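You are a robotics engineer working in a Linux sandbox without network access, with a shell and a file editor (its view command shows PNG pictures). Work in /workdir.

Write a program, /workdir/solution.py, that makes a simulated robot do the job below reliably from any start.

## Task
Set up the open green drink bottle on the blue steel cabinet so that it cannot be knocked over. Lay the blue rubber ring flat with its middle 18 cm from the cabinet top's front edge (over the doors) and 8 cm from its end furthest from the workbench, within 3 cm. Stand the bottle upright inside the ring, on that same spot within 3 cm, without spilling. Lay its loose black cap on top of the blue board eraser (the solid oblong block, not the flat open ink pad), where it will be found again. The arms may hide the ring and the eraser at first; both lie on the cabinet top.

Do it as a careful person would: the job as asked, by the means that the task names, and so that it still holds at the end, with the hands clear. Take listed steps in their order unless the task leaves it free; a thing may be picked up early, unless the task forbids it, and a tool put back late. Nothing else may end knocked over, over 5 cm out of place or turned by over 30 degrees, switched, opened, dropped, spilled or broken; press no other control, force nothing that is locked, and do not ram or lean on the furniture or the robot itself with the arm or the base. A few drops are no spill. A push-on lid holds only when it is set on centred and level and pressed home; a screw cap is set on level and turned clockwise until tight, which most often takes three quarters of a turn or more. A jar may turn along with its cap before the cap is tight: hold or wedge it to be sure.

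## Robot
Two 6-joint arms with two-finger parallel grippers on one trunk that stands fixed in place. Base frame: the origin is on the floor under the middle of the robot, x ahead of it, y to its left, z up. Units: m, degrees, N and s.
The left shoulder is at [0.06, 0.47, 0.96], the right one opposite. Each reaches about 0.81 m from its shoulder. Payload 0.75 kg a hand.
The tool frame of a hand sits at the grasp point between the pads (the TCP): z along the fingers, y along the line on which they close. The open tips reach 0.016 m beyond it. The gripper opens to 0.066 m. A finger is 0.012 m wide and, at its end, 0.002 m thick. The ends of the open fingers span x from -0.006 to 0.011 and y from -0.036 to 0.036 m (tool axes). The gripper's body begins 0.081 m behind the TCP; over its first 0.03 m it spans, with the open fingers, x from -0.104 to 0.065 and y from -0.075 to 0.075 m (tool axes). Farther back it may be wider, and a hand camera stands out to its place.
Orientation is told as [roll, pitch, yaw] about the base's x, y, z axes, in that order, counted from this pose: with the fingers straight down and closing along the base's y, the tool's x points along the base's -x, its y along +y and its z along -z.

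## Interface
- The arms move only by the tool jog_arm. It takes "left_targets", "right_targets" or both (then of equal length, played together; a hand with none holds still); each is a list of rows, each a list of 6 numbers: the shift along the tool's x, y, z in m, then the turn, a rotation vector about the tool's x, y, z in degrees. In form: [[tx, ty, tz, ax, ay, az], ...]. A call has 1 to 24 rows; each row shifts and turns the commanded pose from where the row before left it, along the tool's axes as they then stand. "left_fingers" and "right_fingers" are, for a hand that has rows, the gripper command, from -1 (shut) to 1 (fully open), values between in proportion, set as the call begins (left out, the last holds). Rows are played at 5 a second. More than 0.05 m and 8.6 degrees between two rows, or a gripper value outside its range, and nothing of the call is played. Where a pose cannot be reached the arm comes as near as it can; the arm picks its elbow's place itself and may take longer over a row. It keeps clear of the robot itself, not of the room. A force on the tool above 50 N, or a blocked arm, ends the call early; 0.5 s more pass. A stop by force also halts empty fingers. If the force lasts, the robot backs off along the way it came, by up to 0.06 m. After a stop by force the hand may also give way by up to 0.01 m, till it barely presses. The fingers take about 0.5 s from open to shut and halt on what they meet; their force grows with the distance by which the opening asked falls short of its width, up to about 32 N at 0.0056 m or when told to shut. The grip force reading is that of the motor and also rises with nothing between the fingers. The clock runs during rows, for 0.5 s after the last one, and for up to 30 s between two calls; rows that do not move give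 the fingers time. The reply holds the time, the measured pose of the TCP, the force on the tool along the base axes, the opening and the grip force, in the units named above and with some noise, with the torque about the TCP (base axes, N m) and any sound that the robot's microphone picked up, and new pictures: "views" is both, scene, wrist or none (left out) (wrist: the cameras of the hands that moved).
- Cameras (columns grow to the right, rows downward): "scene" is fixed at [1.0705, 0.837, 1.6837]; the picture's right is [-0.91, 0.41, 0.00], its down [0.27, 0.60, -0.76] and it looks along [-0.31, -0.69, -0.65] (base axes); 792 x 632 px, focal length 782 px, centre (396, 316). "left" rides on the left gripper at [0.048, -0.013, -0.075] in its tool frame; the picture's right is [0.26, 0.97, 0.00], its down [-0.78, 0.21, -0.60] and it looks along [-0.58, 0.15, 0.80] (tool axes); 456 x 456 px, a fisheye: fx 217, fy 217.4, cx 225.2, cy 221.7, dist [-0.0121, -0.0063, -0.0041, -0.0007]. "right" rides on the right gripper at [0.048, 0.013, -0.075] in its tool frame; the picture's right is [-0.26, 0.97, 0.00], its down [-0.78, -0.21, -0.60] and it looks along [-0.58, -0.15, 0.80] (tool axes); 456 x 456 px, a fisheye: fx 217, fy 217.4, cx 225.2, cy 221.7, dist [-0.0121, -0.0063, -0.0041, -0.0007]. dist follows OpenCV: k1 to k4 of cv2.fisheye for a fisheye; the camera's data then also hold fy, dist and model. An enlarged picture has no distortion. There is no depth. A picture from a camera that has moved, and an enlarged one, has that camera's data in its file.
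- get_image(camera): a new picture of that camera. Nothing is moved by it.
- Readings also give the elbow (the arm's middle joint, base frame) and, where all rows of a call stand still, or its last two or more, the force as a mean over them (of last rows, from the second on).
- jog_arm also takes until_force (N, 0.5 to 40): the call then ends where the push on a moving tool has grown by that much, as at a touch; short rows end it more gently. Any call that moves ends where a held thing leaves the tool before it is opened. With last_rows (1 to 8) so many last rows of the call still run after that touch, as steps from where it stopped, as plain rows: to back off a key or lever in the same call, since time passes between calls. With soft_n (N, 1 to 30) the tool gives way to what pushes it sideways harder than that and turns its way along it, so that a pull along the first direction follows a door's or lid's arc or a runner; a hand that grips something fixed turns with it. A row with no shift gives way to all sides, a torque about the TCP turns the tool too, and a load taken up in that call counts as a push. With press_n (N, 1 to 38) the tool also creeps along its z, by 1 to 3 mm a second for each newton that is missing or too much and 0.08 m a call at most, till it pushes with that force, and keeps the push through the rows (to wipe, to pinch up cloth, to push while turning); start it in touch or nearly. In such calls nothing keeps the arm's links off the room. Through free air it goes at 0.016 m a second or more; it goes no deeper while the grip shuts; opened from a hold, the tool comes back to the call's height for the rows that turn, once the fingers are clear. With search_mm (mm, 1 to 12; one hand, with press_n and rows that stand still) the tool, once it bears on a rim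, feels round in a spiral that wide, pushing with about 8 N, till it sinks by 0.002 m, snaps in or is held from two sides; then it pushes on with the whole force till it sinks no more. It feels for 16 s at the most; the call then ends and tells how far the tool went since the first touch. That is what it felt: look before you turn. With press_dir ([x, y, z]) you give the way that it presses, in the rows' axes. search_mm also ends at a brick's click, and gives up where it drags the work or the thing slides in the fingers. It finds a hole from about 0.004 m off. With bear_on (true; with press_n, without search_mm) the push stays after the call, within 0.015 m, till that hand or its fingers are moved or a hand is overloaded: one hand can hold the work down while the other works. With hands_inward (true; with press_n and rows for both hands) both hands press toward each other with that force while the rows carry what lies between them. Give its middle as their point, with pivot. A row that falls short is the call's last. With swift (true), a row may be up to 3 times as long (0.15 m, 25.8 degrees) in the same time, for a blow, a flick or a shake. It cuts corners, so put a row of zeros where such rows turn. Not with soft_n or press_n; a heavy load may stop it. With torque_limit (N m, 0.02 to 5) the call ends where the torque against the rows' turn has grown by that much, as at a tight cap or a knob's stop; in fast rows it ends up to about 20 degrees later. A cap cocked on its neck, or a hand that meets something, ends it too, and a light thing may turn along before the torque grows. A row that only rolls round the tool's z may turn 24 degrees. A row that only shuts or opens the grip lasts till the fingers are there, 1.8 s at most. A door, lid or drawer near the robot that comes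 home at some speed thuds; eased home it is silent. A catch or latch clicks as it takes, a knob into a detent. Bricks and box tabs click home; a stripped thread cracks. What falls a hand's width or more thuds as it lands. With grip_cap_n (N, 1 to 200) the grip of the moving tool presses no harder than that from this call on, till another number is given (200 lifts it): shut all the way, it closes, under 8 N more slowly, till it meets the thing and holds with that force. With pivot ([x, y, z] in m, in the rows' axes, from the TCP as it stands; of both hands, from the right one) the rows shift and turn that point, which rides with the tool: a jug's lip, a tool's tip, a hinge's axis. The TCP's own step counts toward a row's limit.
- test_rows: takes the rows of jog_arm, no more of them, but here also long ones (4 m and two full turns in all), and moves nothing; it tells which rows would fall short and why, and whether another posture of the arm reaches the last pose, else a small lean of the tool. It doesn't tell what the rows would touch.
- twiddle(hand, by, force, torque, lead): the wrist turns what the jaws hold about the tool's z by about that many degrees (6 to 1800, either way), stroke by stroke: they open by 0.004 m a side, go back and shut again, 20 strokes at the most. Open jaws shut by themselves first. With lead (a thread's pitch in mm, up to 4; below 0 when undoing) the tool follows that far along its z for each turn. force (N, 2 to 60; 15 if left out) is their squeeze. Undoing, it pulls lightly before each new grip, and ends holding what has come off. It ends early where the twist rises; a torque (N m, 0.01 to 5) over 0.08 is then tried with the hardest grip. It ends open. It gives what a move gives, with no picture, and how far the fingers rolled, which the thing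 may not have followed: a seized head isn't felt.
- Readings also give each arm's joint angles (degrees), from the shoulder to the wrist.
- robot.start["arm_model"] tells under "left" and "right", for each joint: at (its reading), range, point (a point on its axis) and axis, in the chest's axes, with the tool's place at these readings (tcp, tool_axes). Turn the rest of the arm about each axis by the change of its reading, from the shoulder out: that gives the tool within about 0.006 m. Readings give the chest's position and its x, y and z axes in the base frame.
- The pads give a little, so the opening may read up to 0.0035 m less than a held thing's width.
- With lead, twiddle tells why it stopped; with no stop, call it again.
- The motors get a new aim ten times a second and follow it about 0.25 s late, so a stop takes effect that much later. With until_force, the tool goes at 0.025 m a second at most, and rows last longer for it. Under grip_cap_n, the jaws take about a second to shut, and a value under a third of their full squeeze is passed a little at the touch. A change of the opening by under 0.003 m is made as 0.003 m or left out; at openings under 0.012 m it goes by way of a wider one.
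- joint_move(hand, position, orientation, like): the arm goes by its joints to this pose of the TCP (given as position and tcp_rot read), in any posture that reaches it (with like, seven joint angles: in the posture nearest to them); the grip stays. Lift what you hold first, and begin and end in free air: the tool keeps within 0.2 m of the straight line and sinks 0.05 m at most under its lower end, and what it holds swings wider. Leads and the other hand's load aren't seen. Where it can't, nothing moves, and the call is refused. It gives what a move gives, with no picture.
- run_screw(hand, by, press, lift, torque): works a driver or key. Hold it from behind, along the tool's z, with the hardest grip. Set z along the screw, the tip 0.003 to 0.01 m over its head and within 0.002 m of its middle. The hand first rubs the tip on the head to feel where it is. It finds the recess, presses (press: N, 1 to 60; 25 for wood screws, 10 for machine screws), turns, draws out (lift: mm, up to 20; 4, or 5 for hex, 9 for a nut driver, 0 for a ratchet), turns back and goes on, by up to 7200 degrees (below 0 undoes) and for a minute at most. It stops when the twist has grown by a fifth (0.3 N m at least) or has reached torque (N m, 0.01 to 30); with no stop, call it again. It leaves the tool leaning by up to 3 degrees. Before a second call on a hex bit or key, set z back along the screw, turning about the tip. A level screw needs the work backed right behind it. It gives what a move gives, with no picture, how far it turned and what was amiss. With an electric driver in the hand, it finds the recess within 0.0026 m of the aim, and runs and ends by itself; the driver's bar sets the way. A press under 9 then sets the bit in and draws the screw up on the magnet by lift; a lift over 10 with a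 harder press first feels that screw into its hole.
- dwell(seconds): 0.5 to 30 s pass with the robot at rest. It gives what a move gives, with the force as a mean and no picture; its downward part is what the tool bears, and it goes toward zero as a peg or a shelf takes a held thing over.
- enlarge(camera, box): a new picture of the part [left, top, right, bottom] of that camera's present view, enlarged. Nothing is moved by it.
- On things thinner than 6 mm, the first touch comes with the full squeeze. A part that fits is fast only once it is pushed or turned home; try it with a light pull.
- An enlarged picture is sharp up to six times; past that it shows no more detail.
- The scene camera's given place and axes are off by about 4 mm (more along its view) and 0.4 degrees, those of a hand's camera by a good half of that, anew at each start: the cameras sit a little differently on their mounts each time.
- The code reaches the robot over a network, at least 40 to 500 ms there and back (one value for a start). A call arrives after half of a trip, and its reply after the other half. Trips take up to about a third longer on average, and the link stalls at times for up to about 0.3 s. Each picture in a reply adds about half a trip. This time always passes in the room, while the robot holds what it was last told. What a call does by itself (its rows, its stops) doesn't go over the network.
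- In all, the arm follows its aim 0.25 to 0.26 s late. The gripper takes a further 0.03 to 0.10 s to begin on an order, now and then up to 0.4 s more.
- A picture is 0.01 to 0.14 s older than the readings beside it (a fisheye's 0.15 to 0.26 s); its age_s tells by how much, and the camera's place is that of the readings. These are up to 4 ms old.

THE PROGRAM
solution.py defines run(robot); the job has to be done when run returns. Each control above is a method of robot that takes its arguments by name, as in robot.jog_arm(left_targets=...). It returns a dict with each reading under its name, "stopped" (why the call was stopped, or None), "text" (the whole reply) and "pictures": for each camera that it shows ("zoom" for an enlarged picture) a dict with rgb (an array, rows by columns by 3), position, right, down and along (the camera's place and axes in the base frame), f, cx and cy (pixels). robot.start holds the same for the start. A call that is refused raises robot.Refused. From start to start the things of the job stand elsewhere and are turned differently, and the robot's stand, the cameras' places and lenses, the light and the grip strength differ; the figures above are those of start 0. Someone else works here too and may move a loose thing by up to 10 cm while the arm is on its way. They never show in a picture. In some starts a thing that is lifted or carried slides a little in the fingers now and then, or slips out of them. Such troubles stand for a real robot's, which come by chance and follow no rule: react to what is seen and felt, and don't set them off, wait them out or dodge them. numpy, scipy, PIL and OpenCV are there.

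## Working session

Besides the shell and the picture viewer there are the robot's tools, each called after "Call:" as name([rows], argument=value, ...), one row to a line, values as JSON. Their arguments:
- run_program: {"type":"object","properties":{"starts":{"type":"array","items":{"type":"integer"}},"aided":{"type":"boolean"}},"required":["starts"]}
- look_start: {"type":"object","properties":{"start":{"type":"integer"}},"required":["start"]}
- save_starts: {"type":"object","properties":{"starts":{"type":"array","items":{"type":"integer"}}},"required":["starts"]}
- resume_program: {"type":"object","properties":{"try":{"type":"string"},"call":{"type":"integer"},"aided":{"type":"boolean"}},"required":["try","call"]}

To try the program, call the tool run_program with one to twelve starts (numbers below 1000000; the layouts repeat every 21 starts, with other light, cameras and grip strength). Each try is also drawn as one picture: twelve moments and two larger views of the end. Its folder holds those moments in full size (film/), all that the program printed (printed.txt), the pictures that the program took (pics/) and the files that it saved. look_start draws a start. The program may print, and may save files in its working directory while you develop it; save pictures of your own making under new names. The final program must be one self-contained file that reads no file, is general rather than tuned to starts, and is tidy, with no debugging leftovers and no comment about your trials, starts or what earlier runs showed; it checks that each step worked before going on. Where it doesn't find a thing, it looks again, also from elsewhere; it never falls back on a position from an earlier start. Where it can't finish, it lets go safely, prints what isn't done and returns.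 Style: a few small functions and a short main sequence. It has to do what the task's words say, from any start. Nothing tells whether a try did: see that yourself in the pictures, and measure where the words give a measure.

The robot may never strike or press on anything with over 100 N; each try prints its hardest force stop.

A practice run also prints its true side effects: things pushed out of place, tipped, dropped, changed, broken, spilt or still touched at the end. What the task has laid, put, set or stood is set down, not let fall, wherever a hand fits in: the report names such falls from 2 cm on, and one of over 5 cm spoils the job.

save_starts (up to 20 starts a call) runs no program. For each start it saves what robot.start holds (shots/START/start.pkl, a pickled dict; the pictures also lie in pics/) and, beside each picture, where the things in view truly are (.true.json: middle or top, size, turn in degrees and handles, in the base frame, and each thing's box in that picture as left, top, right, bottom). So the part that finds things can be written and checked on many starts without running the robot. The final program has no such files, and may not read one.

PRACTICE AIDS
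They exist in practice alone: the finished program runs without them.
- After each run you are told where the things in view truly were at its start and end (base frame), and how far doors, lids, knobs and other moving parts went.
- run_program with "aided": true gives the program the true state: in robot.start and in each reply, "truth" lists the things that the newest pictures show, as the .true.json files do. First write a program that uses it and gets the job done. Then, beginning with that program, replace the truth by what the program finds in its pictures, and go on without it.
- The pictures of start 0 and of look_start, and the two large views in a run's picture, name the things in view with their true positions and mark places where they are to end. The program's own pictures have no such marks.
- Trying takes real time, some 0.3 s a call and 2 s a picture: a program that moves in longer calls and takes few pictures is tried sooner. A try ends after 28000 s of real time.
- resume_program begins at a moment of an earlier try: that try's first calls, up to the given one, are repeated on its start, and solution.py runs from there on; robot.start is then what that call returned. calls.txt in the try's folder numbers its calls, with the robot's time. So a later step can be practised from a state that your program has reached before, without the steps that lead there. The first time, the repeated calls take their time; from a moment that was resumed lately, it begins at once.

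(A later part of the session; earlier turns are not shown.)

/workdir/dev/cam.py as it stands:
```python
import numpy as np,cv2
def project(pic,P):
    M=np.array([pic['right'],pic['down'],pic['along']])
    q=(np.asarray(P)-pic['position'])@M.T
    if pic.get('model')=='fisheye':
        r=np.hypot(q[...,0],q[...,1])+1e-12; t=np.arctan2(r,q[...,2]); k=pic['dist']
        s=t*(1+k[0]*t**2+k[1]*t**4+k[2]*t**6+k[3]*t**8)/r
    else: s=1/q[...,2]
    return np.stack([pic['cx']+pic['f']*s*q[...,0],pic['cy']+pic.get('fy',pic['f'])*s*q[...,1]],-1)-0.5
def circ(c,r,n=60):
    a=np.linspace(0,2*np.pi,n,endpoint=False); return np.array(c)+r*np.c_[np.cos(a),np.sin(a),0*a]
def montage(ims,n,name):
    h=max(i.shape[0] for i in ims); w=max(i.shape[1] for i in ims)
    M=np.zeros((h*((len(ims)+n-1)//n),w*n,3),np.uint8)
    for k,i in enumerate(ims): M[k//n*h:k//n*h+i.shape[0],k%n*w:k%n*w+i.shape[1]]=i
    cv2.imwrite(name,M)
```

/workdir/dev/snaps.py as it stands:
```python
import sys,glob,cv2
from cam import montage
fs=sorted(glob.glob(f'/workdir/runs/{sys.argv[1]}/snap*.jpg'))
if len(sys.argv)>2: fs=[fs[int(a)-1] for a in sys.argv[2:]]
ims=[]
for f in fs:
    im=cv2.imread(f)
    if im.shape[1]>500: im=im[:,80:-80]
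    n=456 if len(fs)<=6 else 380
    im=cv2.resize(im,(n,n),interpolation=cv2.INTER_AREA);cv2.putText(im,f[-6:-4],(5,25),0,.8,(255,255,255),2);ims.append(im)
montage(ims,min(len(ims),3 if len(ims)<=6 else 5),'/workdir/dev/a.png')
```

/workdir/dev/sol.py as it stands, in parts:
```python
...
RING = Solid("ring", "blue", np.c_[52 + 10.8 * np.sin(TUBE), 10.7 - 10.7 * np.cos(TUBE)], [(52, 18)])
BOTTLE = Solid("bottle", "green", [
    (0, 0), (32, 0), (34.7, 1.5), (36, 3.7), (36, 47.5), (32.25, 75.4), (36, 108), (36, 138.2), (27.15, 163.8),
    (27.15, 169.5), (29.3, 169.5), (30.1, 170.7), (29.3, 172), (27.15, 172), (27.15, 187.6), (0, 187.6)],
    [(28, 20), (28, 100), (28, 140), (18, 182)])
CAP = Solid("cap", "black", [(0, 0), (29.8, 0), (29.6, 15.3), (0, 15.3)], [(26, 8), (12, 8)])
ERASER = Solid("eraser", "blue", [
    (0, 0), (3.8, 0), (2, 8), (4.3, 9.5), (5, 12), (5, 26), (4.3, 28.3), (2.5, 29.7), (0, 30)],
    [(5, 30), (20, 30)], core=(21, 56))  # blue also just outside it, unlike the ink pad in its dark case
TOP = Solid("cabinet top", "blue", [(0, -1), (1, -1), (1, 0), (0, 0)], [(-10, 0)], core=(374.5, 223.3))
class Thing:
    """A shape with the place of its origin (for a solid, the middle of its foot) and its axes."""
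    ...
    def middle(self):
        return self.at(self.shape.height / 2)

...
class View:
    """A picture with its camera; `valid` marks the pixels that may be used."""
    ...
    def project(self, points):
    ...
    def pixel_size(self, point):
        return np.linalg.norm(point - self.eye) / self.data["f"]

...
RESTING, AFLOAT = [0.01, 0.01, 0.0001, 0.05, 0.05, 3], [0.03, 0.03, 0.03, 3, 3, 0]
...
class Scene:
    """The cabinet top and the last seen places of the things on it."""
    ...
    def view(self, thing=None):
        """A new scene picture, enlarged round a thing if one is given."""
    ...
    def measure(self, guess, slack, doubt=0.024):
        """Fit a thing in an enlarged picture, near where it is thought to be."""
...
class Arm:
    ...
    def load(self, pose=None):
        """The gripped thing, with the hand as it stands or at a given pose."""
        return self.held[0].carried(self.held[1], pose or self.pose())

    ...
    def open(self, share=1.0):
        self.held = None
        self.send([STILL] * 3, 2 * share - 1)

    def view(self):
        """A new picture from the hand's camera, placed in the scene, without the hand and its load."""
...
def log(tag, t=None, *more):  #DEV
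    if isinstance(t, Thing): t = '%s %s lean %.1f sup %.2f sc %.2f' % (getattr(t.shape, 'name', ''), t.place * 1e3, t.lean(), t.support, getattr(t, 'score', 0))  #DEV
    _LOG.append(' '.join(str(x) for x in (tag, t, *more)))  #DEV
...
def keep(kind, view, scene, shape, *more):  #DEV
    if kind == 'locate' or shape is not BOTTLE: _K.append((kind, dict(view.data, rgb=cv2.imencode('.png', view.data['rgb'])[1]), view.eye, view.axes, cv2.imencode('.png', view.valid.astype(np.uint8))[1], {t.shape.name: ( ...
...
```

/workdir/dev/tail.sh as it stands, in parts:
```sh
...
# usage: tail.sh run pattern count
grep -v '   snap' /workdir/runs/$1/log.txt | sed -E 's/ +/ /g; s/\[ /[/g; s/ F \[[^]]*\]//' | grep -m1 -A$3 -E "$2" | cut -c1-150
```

```bash
cd /workdir/dev && sed -i 's/    o+= \[l\[8:70\].*/    o.append("troubles %d"%sum(l.startswith("TROUBLE") for l in L))/' rep.py && python3 rep.py 012; python3 - <<'EOF'
import glob,re,numpy as np
np.set_printoptions(precision=0,suppress=True)
def vs(l): return [np.array(x.split(),float) for x in re.findall(r'\[(.*?)\]',l)]
for d in sorted(glob.glob('/workdir/runs/012_*')):
    L=open(d+'/log.txt').read().splitlines();n=0
    T=[vs(l) for l in L if l.startswith('   truth')]
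    if T:print(d[-2:],'ring first/second truth',T[0][0],T[1][0],end=' ')
    for i,l in enumerate(L):
        if l.startswith('believed cap') and n<1:
            b=vs(l);t=vs(L[i+1]);n+=1
            b2=[vs(x)[0] for x in L[i:i+8] if x.startswith('believed2')]
            print('dead',(b[0]-b[1])-(t[-2]-t[-1]),'after',[(x-b[1])-(t[-2]-t[-1]) for x in b2][:1],end='')
    print()
EOF
grep -E "^(find|gap|held|TROU|   truth|travel)" ../runs/012_start16/log.txt | grep -B4 -A7 TROU | grep -v ^find| sed -E 's/ +/ /g' | cut -c1-140
```

```text
10 | B80 C83 E83 G18 R25 b82 c13 e57 h69 r4 | plan r0.05 r0.00 l0.05 | worst 0.01 | gap 22 51 59 | sh 15 tw 5.2 | lean 5.0 | troubles 1
11 | B83 C89 E90 G50 R22 b81 c24 e59 h80 r12 | plan r0.01 r0.00 l0.00 | worst 0.00 | gap 24 52 59 | sh 24 tw 3.7 | lean 5.5 | troubles 1
12 | B81 C82 E73 G66 R77 b77 c12 e58 h81 r64 | plan r0.41 l0.34 | worst 0.34 | gap 23 52 59 | sh 23 tw 7.8 | lean 2.7 | troubles 0
13 | B75 C70 E60 G35 R9 b76 c8 e41 h80 r7 | plan r0.05 r0.05 r0.05 r0.05 r0.03 l0.53 l0.36 | worst 0.33 | gap 23 52 58 58 | sh 30 tw 11.9 | lean 3.0 | troubles 5
14 | B80 C86 E84 G74 R81 b58 c12 e64 h81 r82 | plan r0.01 l0.06 | worst 0.58 | gap 22 51 59 | sh 17 tw 2.6 | lean 6.2 | troubles 0
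15 | b85 e33 | plan  | worst 0.00 | gap  | sh 0 tw 0.0 | lean 0.0 | troubles 9
16 | B75 C75 E86 G64 R76 b87 c23 e55 h80 r80 | plan r0.00 l0.01 | worst 0.06 | gap 21 51 51 51 59 | sh 16 tw 2.9 | lean 5.9 | troubles 2
17 | B80 C75 E32 G31 R19 b84 c15 e68 h79 r10 | plan r0.00 r0.13 l0.00 l0.00 l0.00 l0.00 l0.00 | worst 0.07 | gap 22 52 59 59 58 59 59 | sh 27 tw 12.4 | lean 3.6 | troubles 6
18 | B81 C83 E85 G19 R33 b91 c13 e57 h80 r13 | plan r0.00 r0.10 l0.00 | worst 0.09 | gap 22 52 59 | sh 19 tw 4.1 | lean 4.5 | troubles 1
19 | B81 C83 E75 G61 R74 b90 c15 e58 h77 r69 | plan r0.03 l0.19 | worst 0.17 | gap 23 52 59 | sh 23 tw 7.0 | lean 5.7 | troubles 0
10 ring first/second truth [-223. -107.   10.] [-284.  -61.   10.] dead [ 4.  0. -1.] after [array([0., 2., 1.])]
11 ring first/second truth [-300.  -87.   11.] [-287.    7.   11.] dead [-1. -1. -1.] after [array([-1.,  1.,  0.])]
12 ring first/second truth [-268.  -98.   11.] [-268.  -98.   11.] dead [-4.  0.  0.] after [array([-0.,  0., -0.])]
13 ring first/second truth [-214.  -70.   11.] [-214.  -70.   11.] dead [7. 3. 1.] after [array([ 0., -1., -3.])]
14 ring first/second truth [-300.  -87.   10.] [-300.  -87.   10.] dead [-6. -3.  2.] after [array([-2.,  1., -1.])]

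16 ring first/second truth [-304.  -71.   10.] [-304.  -71.   10.] dead [-8. -2.  2.] after [array([-1., -1., -3.])]
17 ring first/second truth [-293.  -67.   11.] [-301. -132.   11.] dead [12.  7. -1.] after []
18 ring first/second truth [-320.  -81.   11.] [-252. -131.   11.] dead [-4.  0. -1.] after [array([-2.,  3.,  0.])]
19 ring first/second truth [-298. -100.   11.] [-298. -100.   11.] dead [ 3.  2. -3.] after [array([-1.,  0., -0.])]
gap 0.0512
held bottle [381.3 131.4 895.4] lean 0.6 sup 0.92 sc 0.50 vs expected [ 0.1 0.1 -17.8] top [-311. 184.2 0.2]
 truth ring [-287.6 42.8 10. ] t0 ttle [-307.9 188.1 93. ] t0 lid [-209.8 183.4 7. ] t0 aser [-111.8 -26.9 14. ] t0
TROUBLE the right arm was stopped: stopped in row 1 (right hand): the held thing left the tool; the commanded pose is now the measured one
travel right [-353.8 174.1 262.8] [-353.8 174.1 262.8] [-607.3 140.4 266.6] [-607.3 140.4 266.6] worst 0.00
 truth ring [-287.6 42.8 10. ] t0 ttle [-308.6 188.9 93. ] t0 lid [-209.8 183.4 7. ] t0 aser [-111.8 -26.9 14. ] t0
travel right [-609.2 140.4 265.9] [-609.2 140.4 265.9] [-421.2 158.5 202.9] [-421.2 158.5 202.9] worst 0.00
--
gap 0.051
held bottle [380.2 129.2 895.6] lean 0.6 sup 0.92 sc 0.44 vs expected [ -0.6 -1.3 -19.5] top [-313.4 183.5 0.4]
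 truth ring [-287.6 42.8 10. ] t0 ttle [-311.5 187.7 93. ] t0 lid [-209.8 183.4 7. ] t0 aser [-111.8 -26.9 14. ] t0
TROUBLE the right arm was stopped: stopped in row 1 (right hand): the held thing left the tool; the commanded pose is now the measured one
travel right [-355.7 174.9 263.5] [-355.7 174.9 263.5] [-607.6 140.6 266.4] [-607.6 140.6 266.4] worst 0.00
 truth ring [-287.6 42.8 10. ] t0 ttle [-311.5 187.7 93. ] t0 lid [-209.8 183.4 7. ] t0 aser [-111.8 -26.9 14. ] t0
travel right [-609.3 139.9 264.6] [-609.3 139.9 264.6] [-423.6 157.3 202.9] [-423.6 157.3 202.9] worst 0.00
```

```bash
cd /workdir/dev && grep -A9 "^gap 0.051" ../runs/012_start16/log.txt | sed -E 's/ +/ /g; s/ lid .*//; s/bottle \[[^]]*\]//; s/ring \[[^]]*\] t0//; s/ q \[[^]]*\]//' | cut -c1-120 | grep -v -E "^(TROU|travel)"; for s in 10 11 14 19; do grep -E "^held" ../runs/012_start$s/log.txt | sed -E 's/ +/ /g; s/.*lean/lean/; s/sup.*expected//; s/top.*//' | xargs; done; python3 snaps.py 012_start16 9 10 11
```

```text
gap 0.0512
 . 111.4 r n5 miss [ 0.8 0.5 -2. ] at [ 391.8 143.1 1092.6] F [-1 0 -8] gap 51.5 
find ring [505.4 52.2 895.2] lean 0.4 sup 0.87 sc 0.47 [-288.5 38.7 0. ]
held  lean 0.6 sup 0.92 sc 0.50 vs expected [ 0.1 0.1 -17.8] top [-311. 184.2 0.2]
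 truth  ttle [-307.9 188.1 93. ] t0
 . 115.2 r n4 miss [ 0.7 -0.5 -11.9] at [ 392.1 142.3 1097.6] F [ 1 -1 0] gap 0.0 stopped in row 1 (right hand): the hel
 . 117.1 r n3 miss [0. 0. 0.1] at [ 392.1 142.3 1097.7] F [1 0 0] gap 65.9 
 . 120.6 r n13 miss [-1.6 -2. 11.7] at [ 371.6 105.1 1154.4] F [10 21 1] gap 65.9 
--
gap 0.051
 . 155.1 r n5 miss [ 0.1 0.2 -0.1] at [ 391.1 142.4 1094.2] F [-1 0 -9] gap 51.2 
find ring [505.3 52.2 895.2] lean 0.4 sup 0.86 sc 0.48 [-288.5 38.8 0. ]
held  lean 0.6 sup 0.92 sc 0.44 vs expected [ -0.6 -1.3 -19.5] top [-313.4 183.5 0.4]
 truth  ttle [-311.5 187.7 93. ] t0
 . 158.9 r n4 miss [ -0.2 -0.9 -12.3] at [ 390.8 141.9 1098.7] F [2 1 2] gap 0.0 stopped in row 1 (right hand): the held
 . 160.8 r n3 miss [0. 0. 0.] at [ 390.8 141.9 1098.7] F [0 0 0] gap 65.8 
 . 164.3 r n13 miss [-1.8 -2.3 11.6] at [ 370.1 104.3 1155.3] F [10 21 -1] gap 65.8 
--
gap 0.0512
 . 197.2 r n5 miss [ 0.6 2. -15.4] at [ 392. 140.1 1079. ] F [ 0 2 -15] gap 51.2 
 . 198.7 r n3 miss [ 0.3 1.1 -6.6] at [ 391.7 139.2 1087.8] F [ -1 2 -14] gap 51.2 
 . 200.0 r n2 miss [ 0.1 1. -2.7] at [ 391.5 139.1 1091.7] F [ 0 1 -14] gap 51.2 
find ring [505.3 52.1 895.3] lean 0.4 sup 0.86 sc 0.48 [-288.5 38.7 0. ]
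held  lean 2.0 sup 0.85 sc 0.55 vs expected [1.6 1.4 0.3] top [-316.7 181.6 17.6]
 truth  ttle [-312.4 185.6 111. ] t1
 . 204.4 r n4 miss [0.9 0.4 0.3] at [ 388.2 133.9 1108.4] F [13 24 -7] gap 51.0 
held  lean 2.2 sup 0.88 sc 0.60 vs expected [ 0.3 -0.1 0.1] top [-323.6 179.8 34.4]
 truth  ttle [-318.8 185.3 127. ] t2
lean 1.4 [ 0.4 1.5 -0.4] lean 1.9 [ 0.3 -0. 0.1] lean 1.9 [1.1 0.1 2.3] lean 3.2 [-0.2 -0. -0. ] lean 4.5 [-0.3 -0.4 -0.2] lean 5.0 [-0.2 -0.4 0.3]
lean 1.9 [ 1.2 -0. 0.4] lean 1.3 [0.6 0.5 0.6] lean 1.5 [1.9 0.9 0.5] lean 3.0 [ 0.3 -0.5 -0.3] lean 4.5 [ 0. -0.1 -0.3] lean 5.5 [1. 0.5 0.3]
lean 1.4 [1.8 1.2 1. ] lean 1.8 [-0.1 0. -0.6] lean 1.5 [ 0.7 0.4 -0.3] lean 3.1 [ 0.3 -0.7 -0.2] lean 4.6 [-0. 1.2 0.3] lean 6.2 [-1. -1.6 -0.1]
lean 2.1 [ 1.8 -0.7 0.7] lean 1.5 [0.4 0.2 0.3] lean 1.4 [ 1.1 -0.5 -2. ] lean 2.7 [ 0.4 -0.4 -0.1] lean 4.7 [0.6 0.6 0.3] lean 5.7 [-1. -1.1 -0.2]
```

View /workdir/dev/a.png

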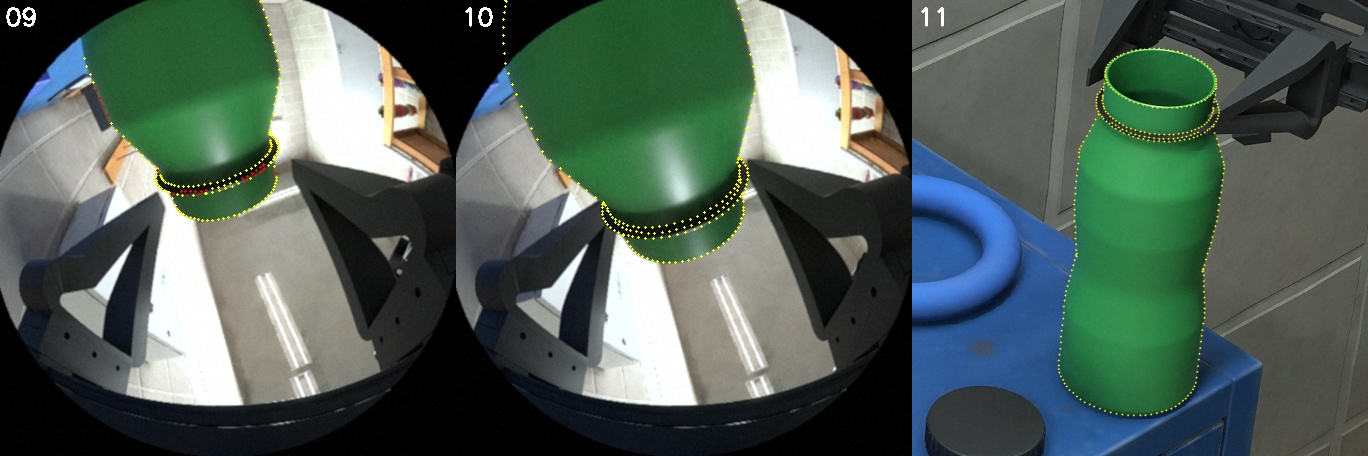

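```bash
cd /workdir/dev && cat > kp.py <<'EOF'
import sol
from sol import *
import pickle,glob,sys,time
from cam import montage
from multiprocessing import Pool
cv2.setNumThreads(1)
for n in('log','snap','keep'):setattr(sol,n,lambda *a:None)
SH={s.name:s for s in(RING,BOTTLE,CAP,ERASER,TOP)}
def entries(run,kind=None,name=None):
    return [e for e in pickle.load(open(f'/workdir/runs/{run}/keep.pkl','rb')) if kind in(None,e[0]) and name in(None,e[6])]
def runs(*pre): return [d.split('/')[-2] for p in pre for d in sorted(glob.glob(f'/workdir/runs/{p}*/keep.pkl'))]
def unpack(e):
    v=View(dict(e[1],rgb=cv2.imdecode(e[1]['rgb'],1)));v.eye,v.axes=e[2],e[3];v.valid=cv2.imdecode(e[4],0).astype(np.float32)
    sc=Scene.__new__(Scene);T={SH[n]:Thing(SH[n],*p) for n,p in e[5].items()};sc.top=T.pop(TOP);sc.things=T;sc.view=lambda *a:v
    return v,sc,SH[e[6]],e[7]
def draw(view,things,k=1,text=''):
    im=cv2.resize(view.data['rgb'][:,:,::-1].copy(),None,fx=k,fy=k,interpolation=cv2.INTER_AREA if k<1 else cv2.INTER_CUBIC)
    for t in things:
        if t is None or not hasattr(t,'dbg'): continue
        P,r,c,_=t.dbg;lim=max(.0008/view.pixel_size(t.middle()),2)/2.5
        for u,rr,cc in zip(view.project(P),r,c):
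            cv2.circle(im,tuple(np.round((u+.5)*k-.5).astype(int)),1,(255,0,255) if cc<=3 else (0,255,255) if abs(rr)<lim else (0,0,255),-1)
    cv2.putText(im,text,(5,20),0,.6,(255,255,255),2)
    return im
EOF
python3 - <<'EOF'
from kp import *
ims=[]
for run,i in(('012_start15',0),('012_start13',-1),('011_start8',0)):
    v,sc,S,m=unpack(entries(run,'measure','eraser')[i]);t=sc.measure(Thing(S,m[0],m[1]),RESTING)
    ims.append(draw(v,[t])[60:570,100:690]);print(t.support,t.score)
montage(ims,3,'a.png')
EOF
```

```text
0.3659251925410147 0.3646044018172894
0.41669516928119604 0.39511965463996573
0.4912547251686773 0.43118265187766697
```

View /workdir/dev/a.png

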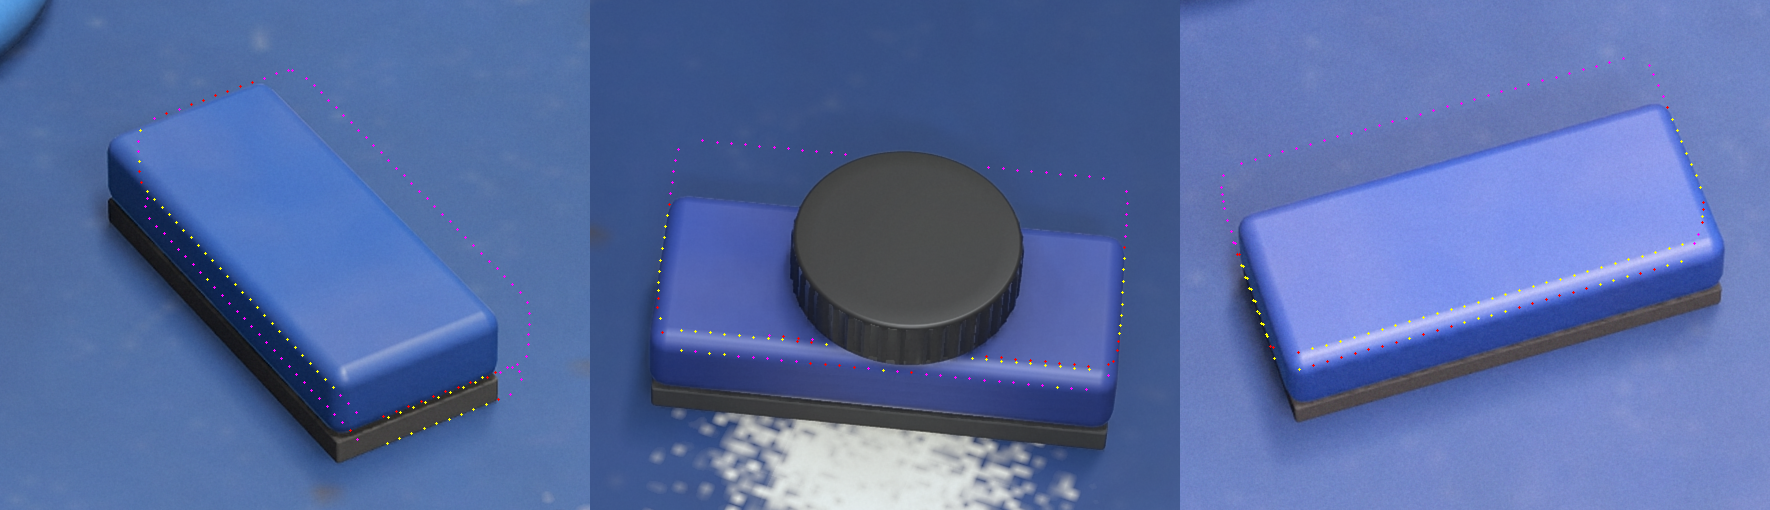

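```bash
cd /workdir/dev && cat src/a_vision.py
```

```text
"""Lay the ring on its spot on the cabinet, stand the bottle in it and lay the cap on the eraser.

Things are found by matching their known outlines to picture edges, and all places are kept in the scene
camera's frame. The arms' readings are only rough, so a hand locates itself with its own camera before a grip.
"""
import cv2
import numpy as np
from scipy.spatial.transform import Rotation

UP = np.array([0.0, 0.0, 1.0])


class Trouble(Exception):
    """A step did not work out."""


# ---------------------------------------------------------------- geometry

def unit(v):
    return v / (np.linalg.norm(v, axis=-1, keepdims=True) + 1e-12)


def level(v):
    return v * [1, 1, 0]


def apart(a, b):
    return np.linalg.norm(a - b)


def turn(vector):
    """The matrix of a rotation vector in degrees."""
    return Rotation.from_rotvec(vector, degrees=True).as_matrix()


def turn_vector(matrix):
    return Rotation.from_matrix(matrix).as_rotvec(degrees=True)


def grid(step, *half_ranges):
    """The points of a centred grid, as rows."""
    ticks = [np.arange(-round(half / step), round(half / step) + 1) * step for half in half_ranges]
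    return np.stack(np.meshgrid(*ticks, indexing="ij"), -1).reshape(-1, len(ticks))


def subdivide(points, step):
    parts = [np.linspace(a, b, int(np.linalg.norm((b - a)[:2]) / step) + 1, endpoint=False)
             for a, b in zip(points[:-1], points[1:])]
    return np.vstack(parts + [points[-1:]])


def sweep(path, profile):
    """Points of an (outward, height) profile at each (x, y, outward x, outward y) station of a path."""
    plan = path[:, None, :2] + path[:, None, 2:] * profile[:, :1]
    return np.dstack([plan, np.broadcast_to(profile[:, 1], plan.shape[:2])])


def spread_evenly(lengths, count):
    """Indices of `count` pieces that lie evenly along a line made of pieces of these lengths."""
    return np.searchsorted(np.cumsum(lengths), (np.arange(count) + 0.5) / count * lengths.sum())


class Solid:
    """A profile of (outward, height) points in mm, swept round a point or a rectangular core.

    The `probes` are swept likewise and give the points that must show the solid's colour.
    """

    def __init__(self, name, colour, profile, probes, core=(0, 0)):
        self.name, self.colour = name, colour
        self.profile, self.core = np.array(profile) / 1000, np.array(core) / 1000
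        self.height = self.profile[:, 1].max()
        self.radius = self.profile[:, 0].max() + np.linalg.norm(self.core)
        angles = np.radians(np.arange(2.5, 365, 5))
        outward = np.c_[np.cos(angles), np.sin(angles)]
        path = subdivide(np.c_[np.sign(outward) * self.core, outward], max(0.004, self.radius / 40))[:-1]
        self.mesh = sweep(path, subdivide(self.profile, 0.004))
        along = np.roll(self.mesh, -1, 0) - self.mesh
        self.normals = unit(np.cross(along[:, :-1] + along[:, 1:], np.diff(self.mesh, axis=1)))
        stations = spread_evenly(np.linalg.norm(along[:, 1], axis=1), 48 // len(probes))
        self.probes = sweep(path[stations], np.array(probes) / 1000).reshape(-1, 3)

    def distance(self, points):
        """The signed distance of points from the surface."""
        outward = np.linalg.norm(np.maximum(np.abs(points[..., :2]) - self.core, 0), axis=-1)
        q = np.stack([outward + 1e-6, points[..., 2]], -1)[..., None, :] - self.profile[:-1]
        side = np.diff(self.profile, axis=0)
        share = np.clip((q * side).sum(-1) / (side * side).sum(-1), 0, 1)
        gap = np.linalg.norm(q - share[..., None] * side, axis=-1).min(-1)
        spanned = (q[..., 1] > 0) != (q[..., 1] > side[:, 1])
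        crossed = spanned & ((q[..., 1] * side[:, 0] - q[..., 0] * side[:, 1]) * side[:, 1] > 0)
        return np.where(crossed.sum(-1) % 2, -gap, gap)

    def outline(self, eye):
        """The silhouette and crease pieces seen from an eye: middles, spans, and which lie in the foot's shadow."""
        mesh, normals = self.mesh, self.normals
        front = ((eye - mesh[:, :-1]) * normals).sum(-1) > 0
        sharp = (normals[:, :-1] * normals[:, 1:]).sum(-1) < 0.3
        i, j = np.nonzero((front[:, :-1] != front[:, 1:]) | (front[:, 1:] & sharp))
        k, m = np.nonzero(front != np.roll(front, 1, 0))
        first = np.vstack([mesh[i, j + 1], mesh[k, m]])
        second = np.vstack([mesh[(i + 1) % len(mesh), j + 1], mesh[k, m + 1]])
        middles, spans = (first + second) / 2, second - first
        rays = middles + np.geomspace(0.004, 0.12, 14)[:, None, None] * unit(eye - middles)
        seen = (self.distance(rays).min(0) > -0.0003) & (np.linalg.norm(spans, axis=1) > 0.0012)
        return middles[seen], spans[seen], middles[seen, 2] < min(0.009, self.height - 0.005)


class Fingers:
    """The edges of the open fingers that a hand's camera sees, in the tool frame."""
    colour, height = "black", 0.0
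    probes = np.array([[0.003, y, z] for y in (-0.036, 0.036) for z in (0.01, 0.005, 0.0, -0.005)])
    EDGES = np.array([[(-1.4, 33, 16), (-24.9, 39.6, -50)], [(-1.4, 33, 16), (8.1, 33, 16)],
                      [(-2.3, 36.1, -15), (-16.6, 40.1, -55)], [(5.1, 36.1, -15), (11.1, 39.1, -45)],
                      [(-6.2, 40.2, -55.9), (16.8, 40.2, -55.9)], [(8.1, 36.4, 16), (18.8, 57.3, -35)]]) / 1000

    def outline(self, eye):
        edges = np.vstack([self.EDGES, self.EDGES * [1, -1, 1]])
        ends = np.linspace(edges[:, 0], edges[:, 1], 12)
        middles, spans = ((ends[1:] + ends[:-1]) / 2).reshape(-1, 3), np.diff(ends, axis=0).reshape(-1, 3)
        return middles, spans, np.zeros(len(middles), bool)


class Group:
    """Several things taken as one rigid shape, with its origin at the first."""

    def __init__(self, things):
        self.things = [thing.moved(-things[0].place) for thing in things]
        self.colour, self.height = things[0].shape.colour, things[0].shape.height
        self.probes = self.things[0].placed(things[0].shape.probes)

    def outline(self, eye):
        parts = []
        for thing in self.things:
            pieces = thing.outline(eye)
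            seen = ~hidden(pieces[0], eye, [t for t in self.things if t is not thing and t.shape is not TOP])
            parts.append([piece[seen] for piece in pieces])
        return [np.concatenate(column) for column in zip(*parts)]


FINGERS = Fingers()
TUBE = np.radians(np.arange(0, 361, 15))
RING = Solid("ring", "blue", np.c_[52 + 10.8 * np.sin(TUBE), 10.7 - 10.7 * np.cos(TUBE)], [(52, 18)])
BOTTLE = Solid("bottle", "green", [
    (0, 0), (32, 0), (34.7, 1.5), (36, 3.7), (36, 47.5), (32.25, 75.4), (36, 108), (36, 138.2), (27.15, 163.8),
    (27.15, 169.5), (29.3, 169.5), (30.1, 170.7), (29.3, 172), (27.15, 172), (27.15, 187.6), (0, 187.6)],
    [(28, 20), (28, 100), (28, 140), (18, 182)])
CAP = Solid("cap", "black", [(0, 0), (29.8, 0), (29.6, 15.3), (0, 15.3)], [(26, 8), (12, 8)])
ERASER = Solid("eraser", "blue", [
    (0, 0), (3.8, 0), (2, 8), (4.3, 9.5), (5, 12), (5, 26), (4.3, 28.3), (2.5, 29.7), (0, 30)],
    [(5, 30), (20, 30)], core=(21, 56))  # blue also just outside it, unlike the ink pad in its dark case
TOP = Solid("cabinet top", "blue", [(0, -1), (1, -1), (1, 0), (0, 0)], [(-10, 0)], core=(374.5, 223.3))


class Thing:
    """A shape with the place of its origin (for a solid, the middle of its foot) and its axes."""

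    def __init__(self, shape, place, axes=np.eye(3)):
        self.shape, self.place, self.axes = shape, np.array(place, float), axes
        self.support = 0.0

    def at(self, height):
        return self.place + self.axes[:, 2] * height

    def middle(self):
        return self.at(self.shape.height / 2)

    def lean(self):
        return np.degrees(np.arccos(min(1.0, self.axes[2, 2])))

    def moved(self, shift, rotation=(0, 0, 0)):
        return Thing(self.shape, self.place + shift, turn(rotation) @ self.axes)

    def local(self, points):
        return (points - self.place) @ self.axes

    def placed(self, points):
        return points @ self.axes.T + self.place

    def toward(self, goal, share):
        return self.moved(share * (goal.place - self.place), share * turn_vector(goal.axes @ self.axes.T))

    def carried(self, before, after):
        """Where this thing gets to if it moves rigidly with another that goes from `before` to `after`."""
        return Thing(self.shape, after.placed(before.local(self.place)), after.axes @ before.axes.T @ self.axes)

    def distance(self, points):
        return self.shape.distance(self.local(points))

    def outline(self, eye):
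        middles, spans, shadowed = self.shape.outline(self.local(eye))
        return self.placed(middles), spans @ self.axes.T, shadowed


def hidden(points, eye, things):
    """Which points the things hide from an eye."""
    covered, rays = np.zeros(len(points), bool), unit(eye - points)
    for thing in things:
        nearest = ((thing.middle() - points) * rays).sum(1)
        ways = nearest + np.linspace(-1, 1, 15)[:, None] * np.hypot(thing.shape.radius, thing.shape.height / 2)
        covered |= thing.distance(points + np.maximum(ways, 0.003)[..., None] * rays).min(0) < 0.002
    return covered


# ---------------------------------------------------------------- matching shapes to pictures

class View:
    """A picture with its camera; `valid` marks the pixels that may be used."""

    def __init__(self, picture):
        self.data = picture
        self.eye = np.array(picture["position"], float)
        self.axes = np.array([picture["right"], picture["down"], picture["along"]], float).T
        self.rgb = cv2.GaussianBlur(picture["rgb"].astype(np.float32), (0, 0), 0.8)
        self.valid = np.ones(self.rgb.shape[:2], np.float32)

    def project(self, points):
        data, q = self.data, (points - self.eye) @ self.axes
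        if data.get("model") == "fisheye":
            off = np.hypot(q[..., 0], q[..., 1]) + 1e-9
            angle = np.arctan2(off, q[..., 2])
            scale = angle * np.polyval([*data["dist"][::-1], 1], np.minimum(angle, 1.4) ** 2) / off
        else:
            scale = 1 / np.maximum(q[..., 2], 0.01)
        focal = np.array([data["f"], data.get("fy", data["f"])])
        return q[..., :2] * scale[..., None] * focal + [data["cx"] - 0.5, data["cy"] - 0.5]

    def pixel_size(self, point):
        return np.linalg.norm(point - self.eye) / self.data["f"]

    def blank(self, corners):
        """Leave out the pixels that a convex body with these corners covers."""
        hull = cv2.convexHull(np.clip(self.project(corners), -20000, 20000).astype(np.int32))
        cv2.polylines(cv2.fillConvexPoly(self.valid, hull, 0), [hull], True, 0, 7)

    def outline(self, thing, hiders, whole=False):
        """A thing's usable outline pieces: middles, picture normals, picture lengths, and which are shadowed."""
        points, spans, shadowed = thing.outline(self.eye)
        seen = ~hidden(points, self.eye, hiders) & (whole or sample(self.valid, self.project(points)[None])[0] > 0.99)
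        step = (self.project(points + spans / 2) - self.project(points - spans / 2))[seen]
        return points[seen], unit(step[:, ::-1] * [1, -1]), np.linalg.norm(step, axis=1), shadowed[seen]

    def mask(self, colour):
        red, green, blue = np.moveaxis(self.rgb + 4, 2, 0)
        masks = {"green": (green > 1.25 * red) & (green > 1.08 * blue),
                 "blue": (blue > 1.35 * red) & (blue > 1.1 * green)}
        masks["black"] = ~masks["green"] & ((blue < 1.35 * red) | (blue < 40)) & (green < 125)
        return masks[colour] * self.valid

    def edge_field(self):
        """The direction of the edge at each pixel as a doubled angle, with a length of up to one."""
        logs = np.log(self.rgb + 20)
        logs = 2 * logs - logs.mean(2, keepdims=True)
        gx, gy = cv2.Sobel(logs, -1, 1, 0) / 8, cv2.Sobel(logs, -1, 0, 1) / 8
        xx, xy, yy = (gx * gx).sum(2), (gx * gy).sum(2), (gy * gy).sum(2)
        grain = 5 * np.median((xx + yy)[self.valid > 0]) + 1e-4
        return np.dstack([xx - yy, 2 * xy]) * (self.valid / (xx + yy + grain))[..., None]


def sample(image, pixels):
    """Interpolated image values at a table of pixel positions; zero outside the image."""
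    pixels = np.clip(pixels, -9, 9999).astype(np.float32)
    return np.concatenate([cv2.remap(image, pixels[i:i + 30000], None, cv2.INTER_LINEAR)
                           for i in range(0, len(pixels), 30000)])


def search(view, guesses, step, shifts=np.zeros(3), rotations=np.zeros(3), hiders=()):
    """The best match of edges and colour among the guesses, each tried with rows of shifts or small rotations."""
    shifts, rotations = np.broadcast_arrays(shifts, rotations)
    mask = view.mask(guesses[0].shape.colour)
    field = view.edge_field() * cv2.dilate(mask, np.ones((5, 5)))[..., None]
    field = cv2.GaussianBlur(field, (0, 0), max(0.7, 0.45 * step / view.pixel_size(guesses[0].middle())))
    maps = np.dstack([field, mask, view.valid])
    best, best_score = guesses[0], 0.0
    for guess in guesses:
        points, normals, lengths, _ = view.outline(guess, hiders, whole=np.abs(shifts).max() > 0.1)
        if len(points) < 20:
            continue
        picks = spread_evenly(lengths, 80)
        points, (nx, ny) = np.vstack([points[picks], guess.placed(guess.shape.probes)]), normals[picks].T
        pixels = view.project((points - guess.place) @ turn(-rotations) + guess.place + shifts[:, None])
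        edges, probes = np.split(sample(maps, pixels), [80], axis=1)
        scores = (edges[..., 0] * (nx * nx - ny * ny) + edges[..., 1] * 2 * nx * ny).sum(1)
        scores /= 20 + 0.75 * edges[..., 3].sum(1)
        scores *= 0.1 + 0.9 * (probes[..., 2].sum(1) / (probes[..., 3].sum(1) + 1)) ** 2
        if scores.max() > best_score:
            best, best_score = guess.moved(shifts[scores.argmax()], rotations[scores.argmax()]), scores.max()
    best.score = best_score  #DEV
    return best


def edge_offsets(view, pixels, normals, reach, shadowed):
    """For outline pixels, the way along the normal to the clearest edge nearby, and that edge's contrast."""
    steps = np.arange(-reach - 2, reach + 2.1, 0.5)
    line = pixels[:, None] + steps[:, None] * normals[:, None]
    sideways = (normals[:, ::-1] * [1, -1])[:, None]
    colours = sum(sample(view.rgb, line + k * sideways) for k in range(-2, 3)) / 5
    change = colours[:, 2:] - colours[:, :-2]
    in_brightness = (change * unit(colours[:, 1:-1] + 8)).sum(-1) ** 2
    in_hue = np.maximum((change * change).sum(-1) - in_brightness, 0)
    slope = np.sqrt(6 * in_hue + in_brightness * ~shadowed[:, None]) * 100 / (colours.mean((1, 2))[:, None] + 30)
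    steps, before, here, after = steps[2:-2], slope[:, :-2], slope[:, 1:-1], slope[:, 2:]
    merit = np.sqrt(here) * (here >= before) * (here >= after) * np.exp(-(steps / reach) ** 2)
    pick = np.arange(len(pixels)), merit.argmax(1)
    fine = (after - before)[pick] / (np.abs(2 * here - before - after)[pick] + 1e-6) / 4
    return steps[pick[1]] + np.clip(fine, -0.25, 0.25), here[pick] * (merit[pick] > 0)


def fit(view, guess, slack, reach, hiders=()):
    """Pull a thing's outline onto edges within reach. slack: the doubt in its x, y, z (m) and turns (degrees).

    The result's `support` is the share of its outline that came to lie on edges.
    """
    slack, state, thing = np.array(slack, float), np.zeros(6), guess
    pixel = view.pixel_size(guess.middle())
    for reach_px in np.geomspace(max(reach / pixel, 3), max(0.0008 / pixel, 2), 8):
        points, normals, lengths, shadowed = view.outline(thing, hiders)
        if len(points) < 20:
            return guess.moved(0)
        pixels = view.project(points)
        offsets, contrast = edge_offsets(view, pixels, normals, reach_px, shadowed)
        motions = [*np.eye(3), *(np.radians(np.cross(axis, points - thing.place)) for axis in np.eye(3))]
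        effect = np.stack([((view.project(points + 1e-5 * m) - pixels) * normals).sum(1) * 1e5
                           for m in motions], 1) * slack
        trust, step = lengths / lengths.mean() * np.clip(contrast / 6, 0, 1) ** 2, np.zeros(6)
        for spread in np.geomspace(reach_px, reach_px / 4, 5):
            weighted = effect.T * (0.2 * trust / (1 + ((offsets - effect @ step) / spread) ** 2) ** 2)
            step = np.linalg.solve(weighted @ effect + np.eye(6), weighted @ offsets - state)
        state += step
        thing = guess.moved((state * slack)[:3], (state * slack)[3:])
    on_edge = (np.abs(offsets - effect @ step) < reach_px / 2.5) & (contrast > 3)
    thing.support = float(np.average(on_edge, weights=lengths * np.where(shadowed, 0.3, 1)))
    thing.dbg = points, offsets - effect @ step, contrast, normals  #DEV
    thing.score = getattr(guess, 'score', 0)  #DEV
    return thing
```

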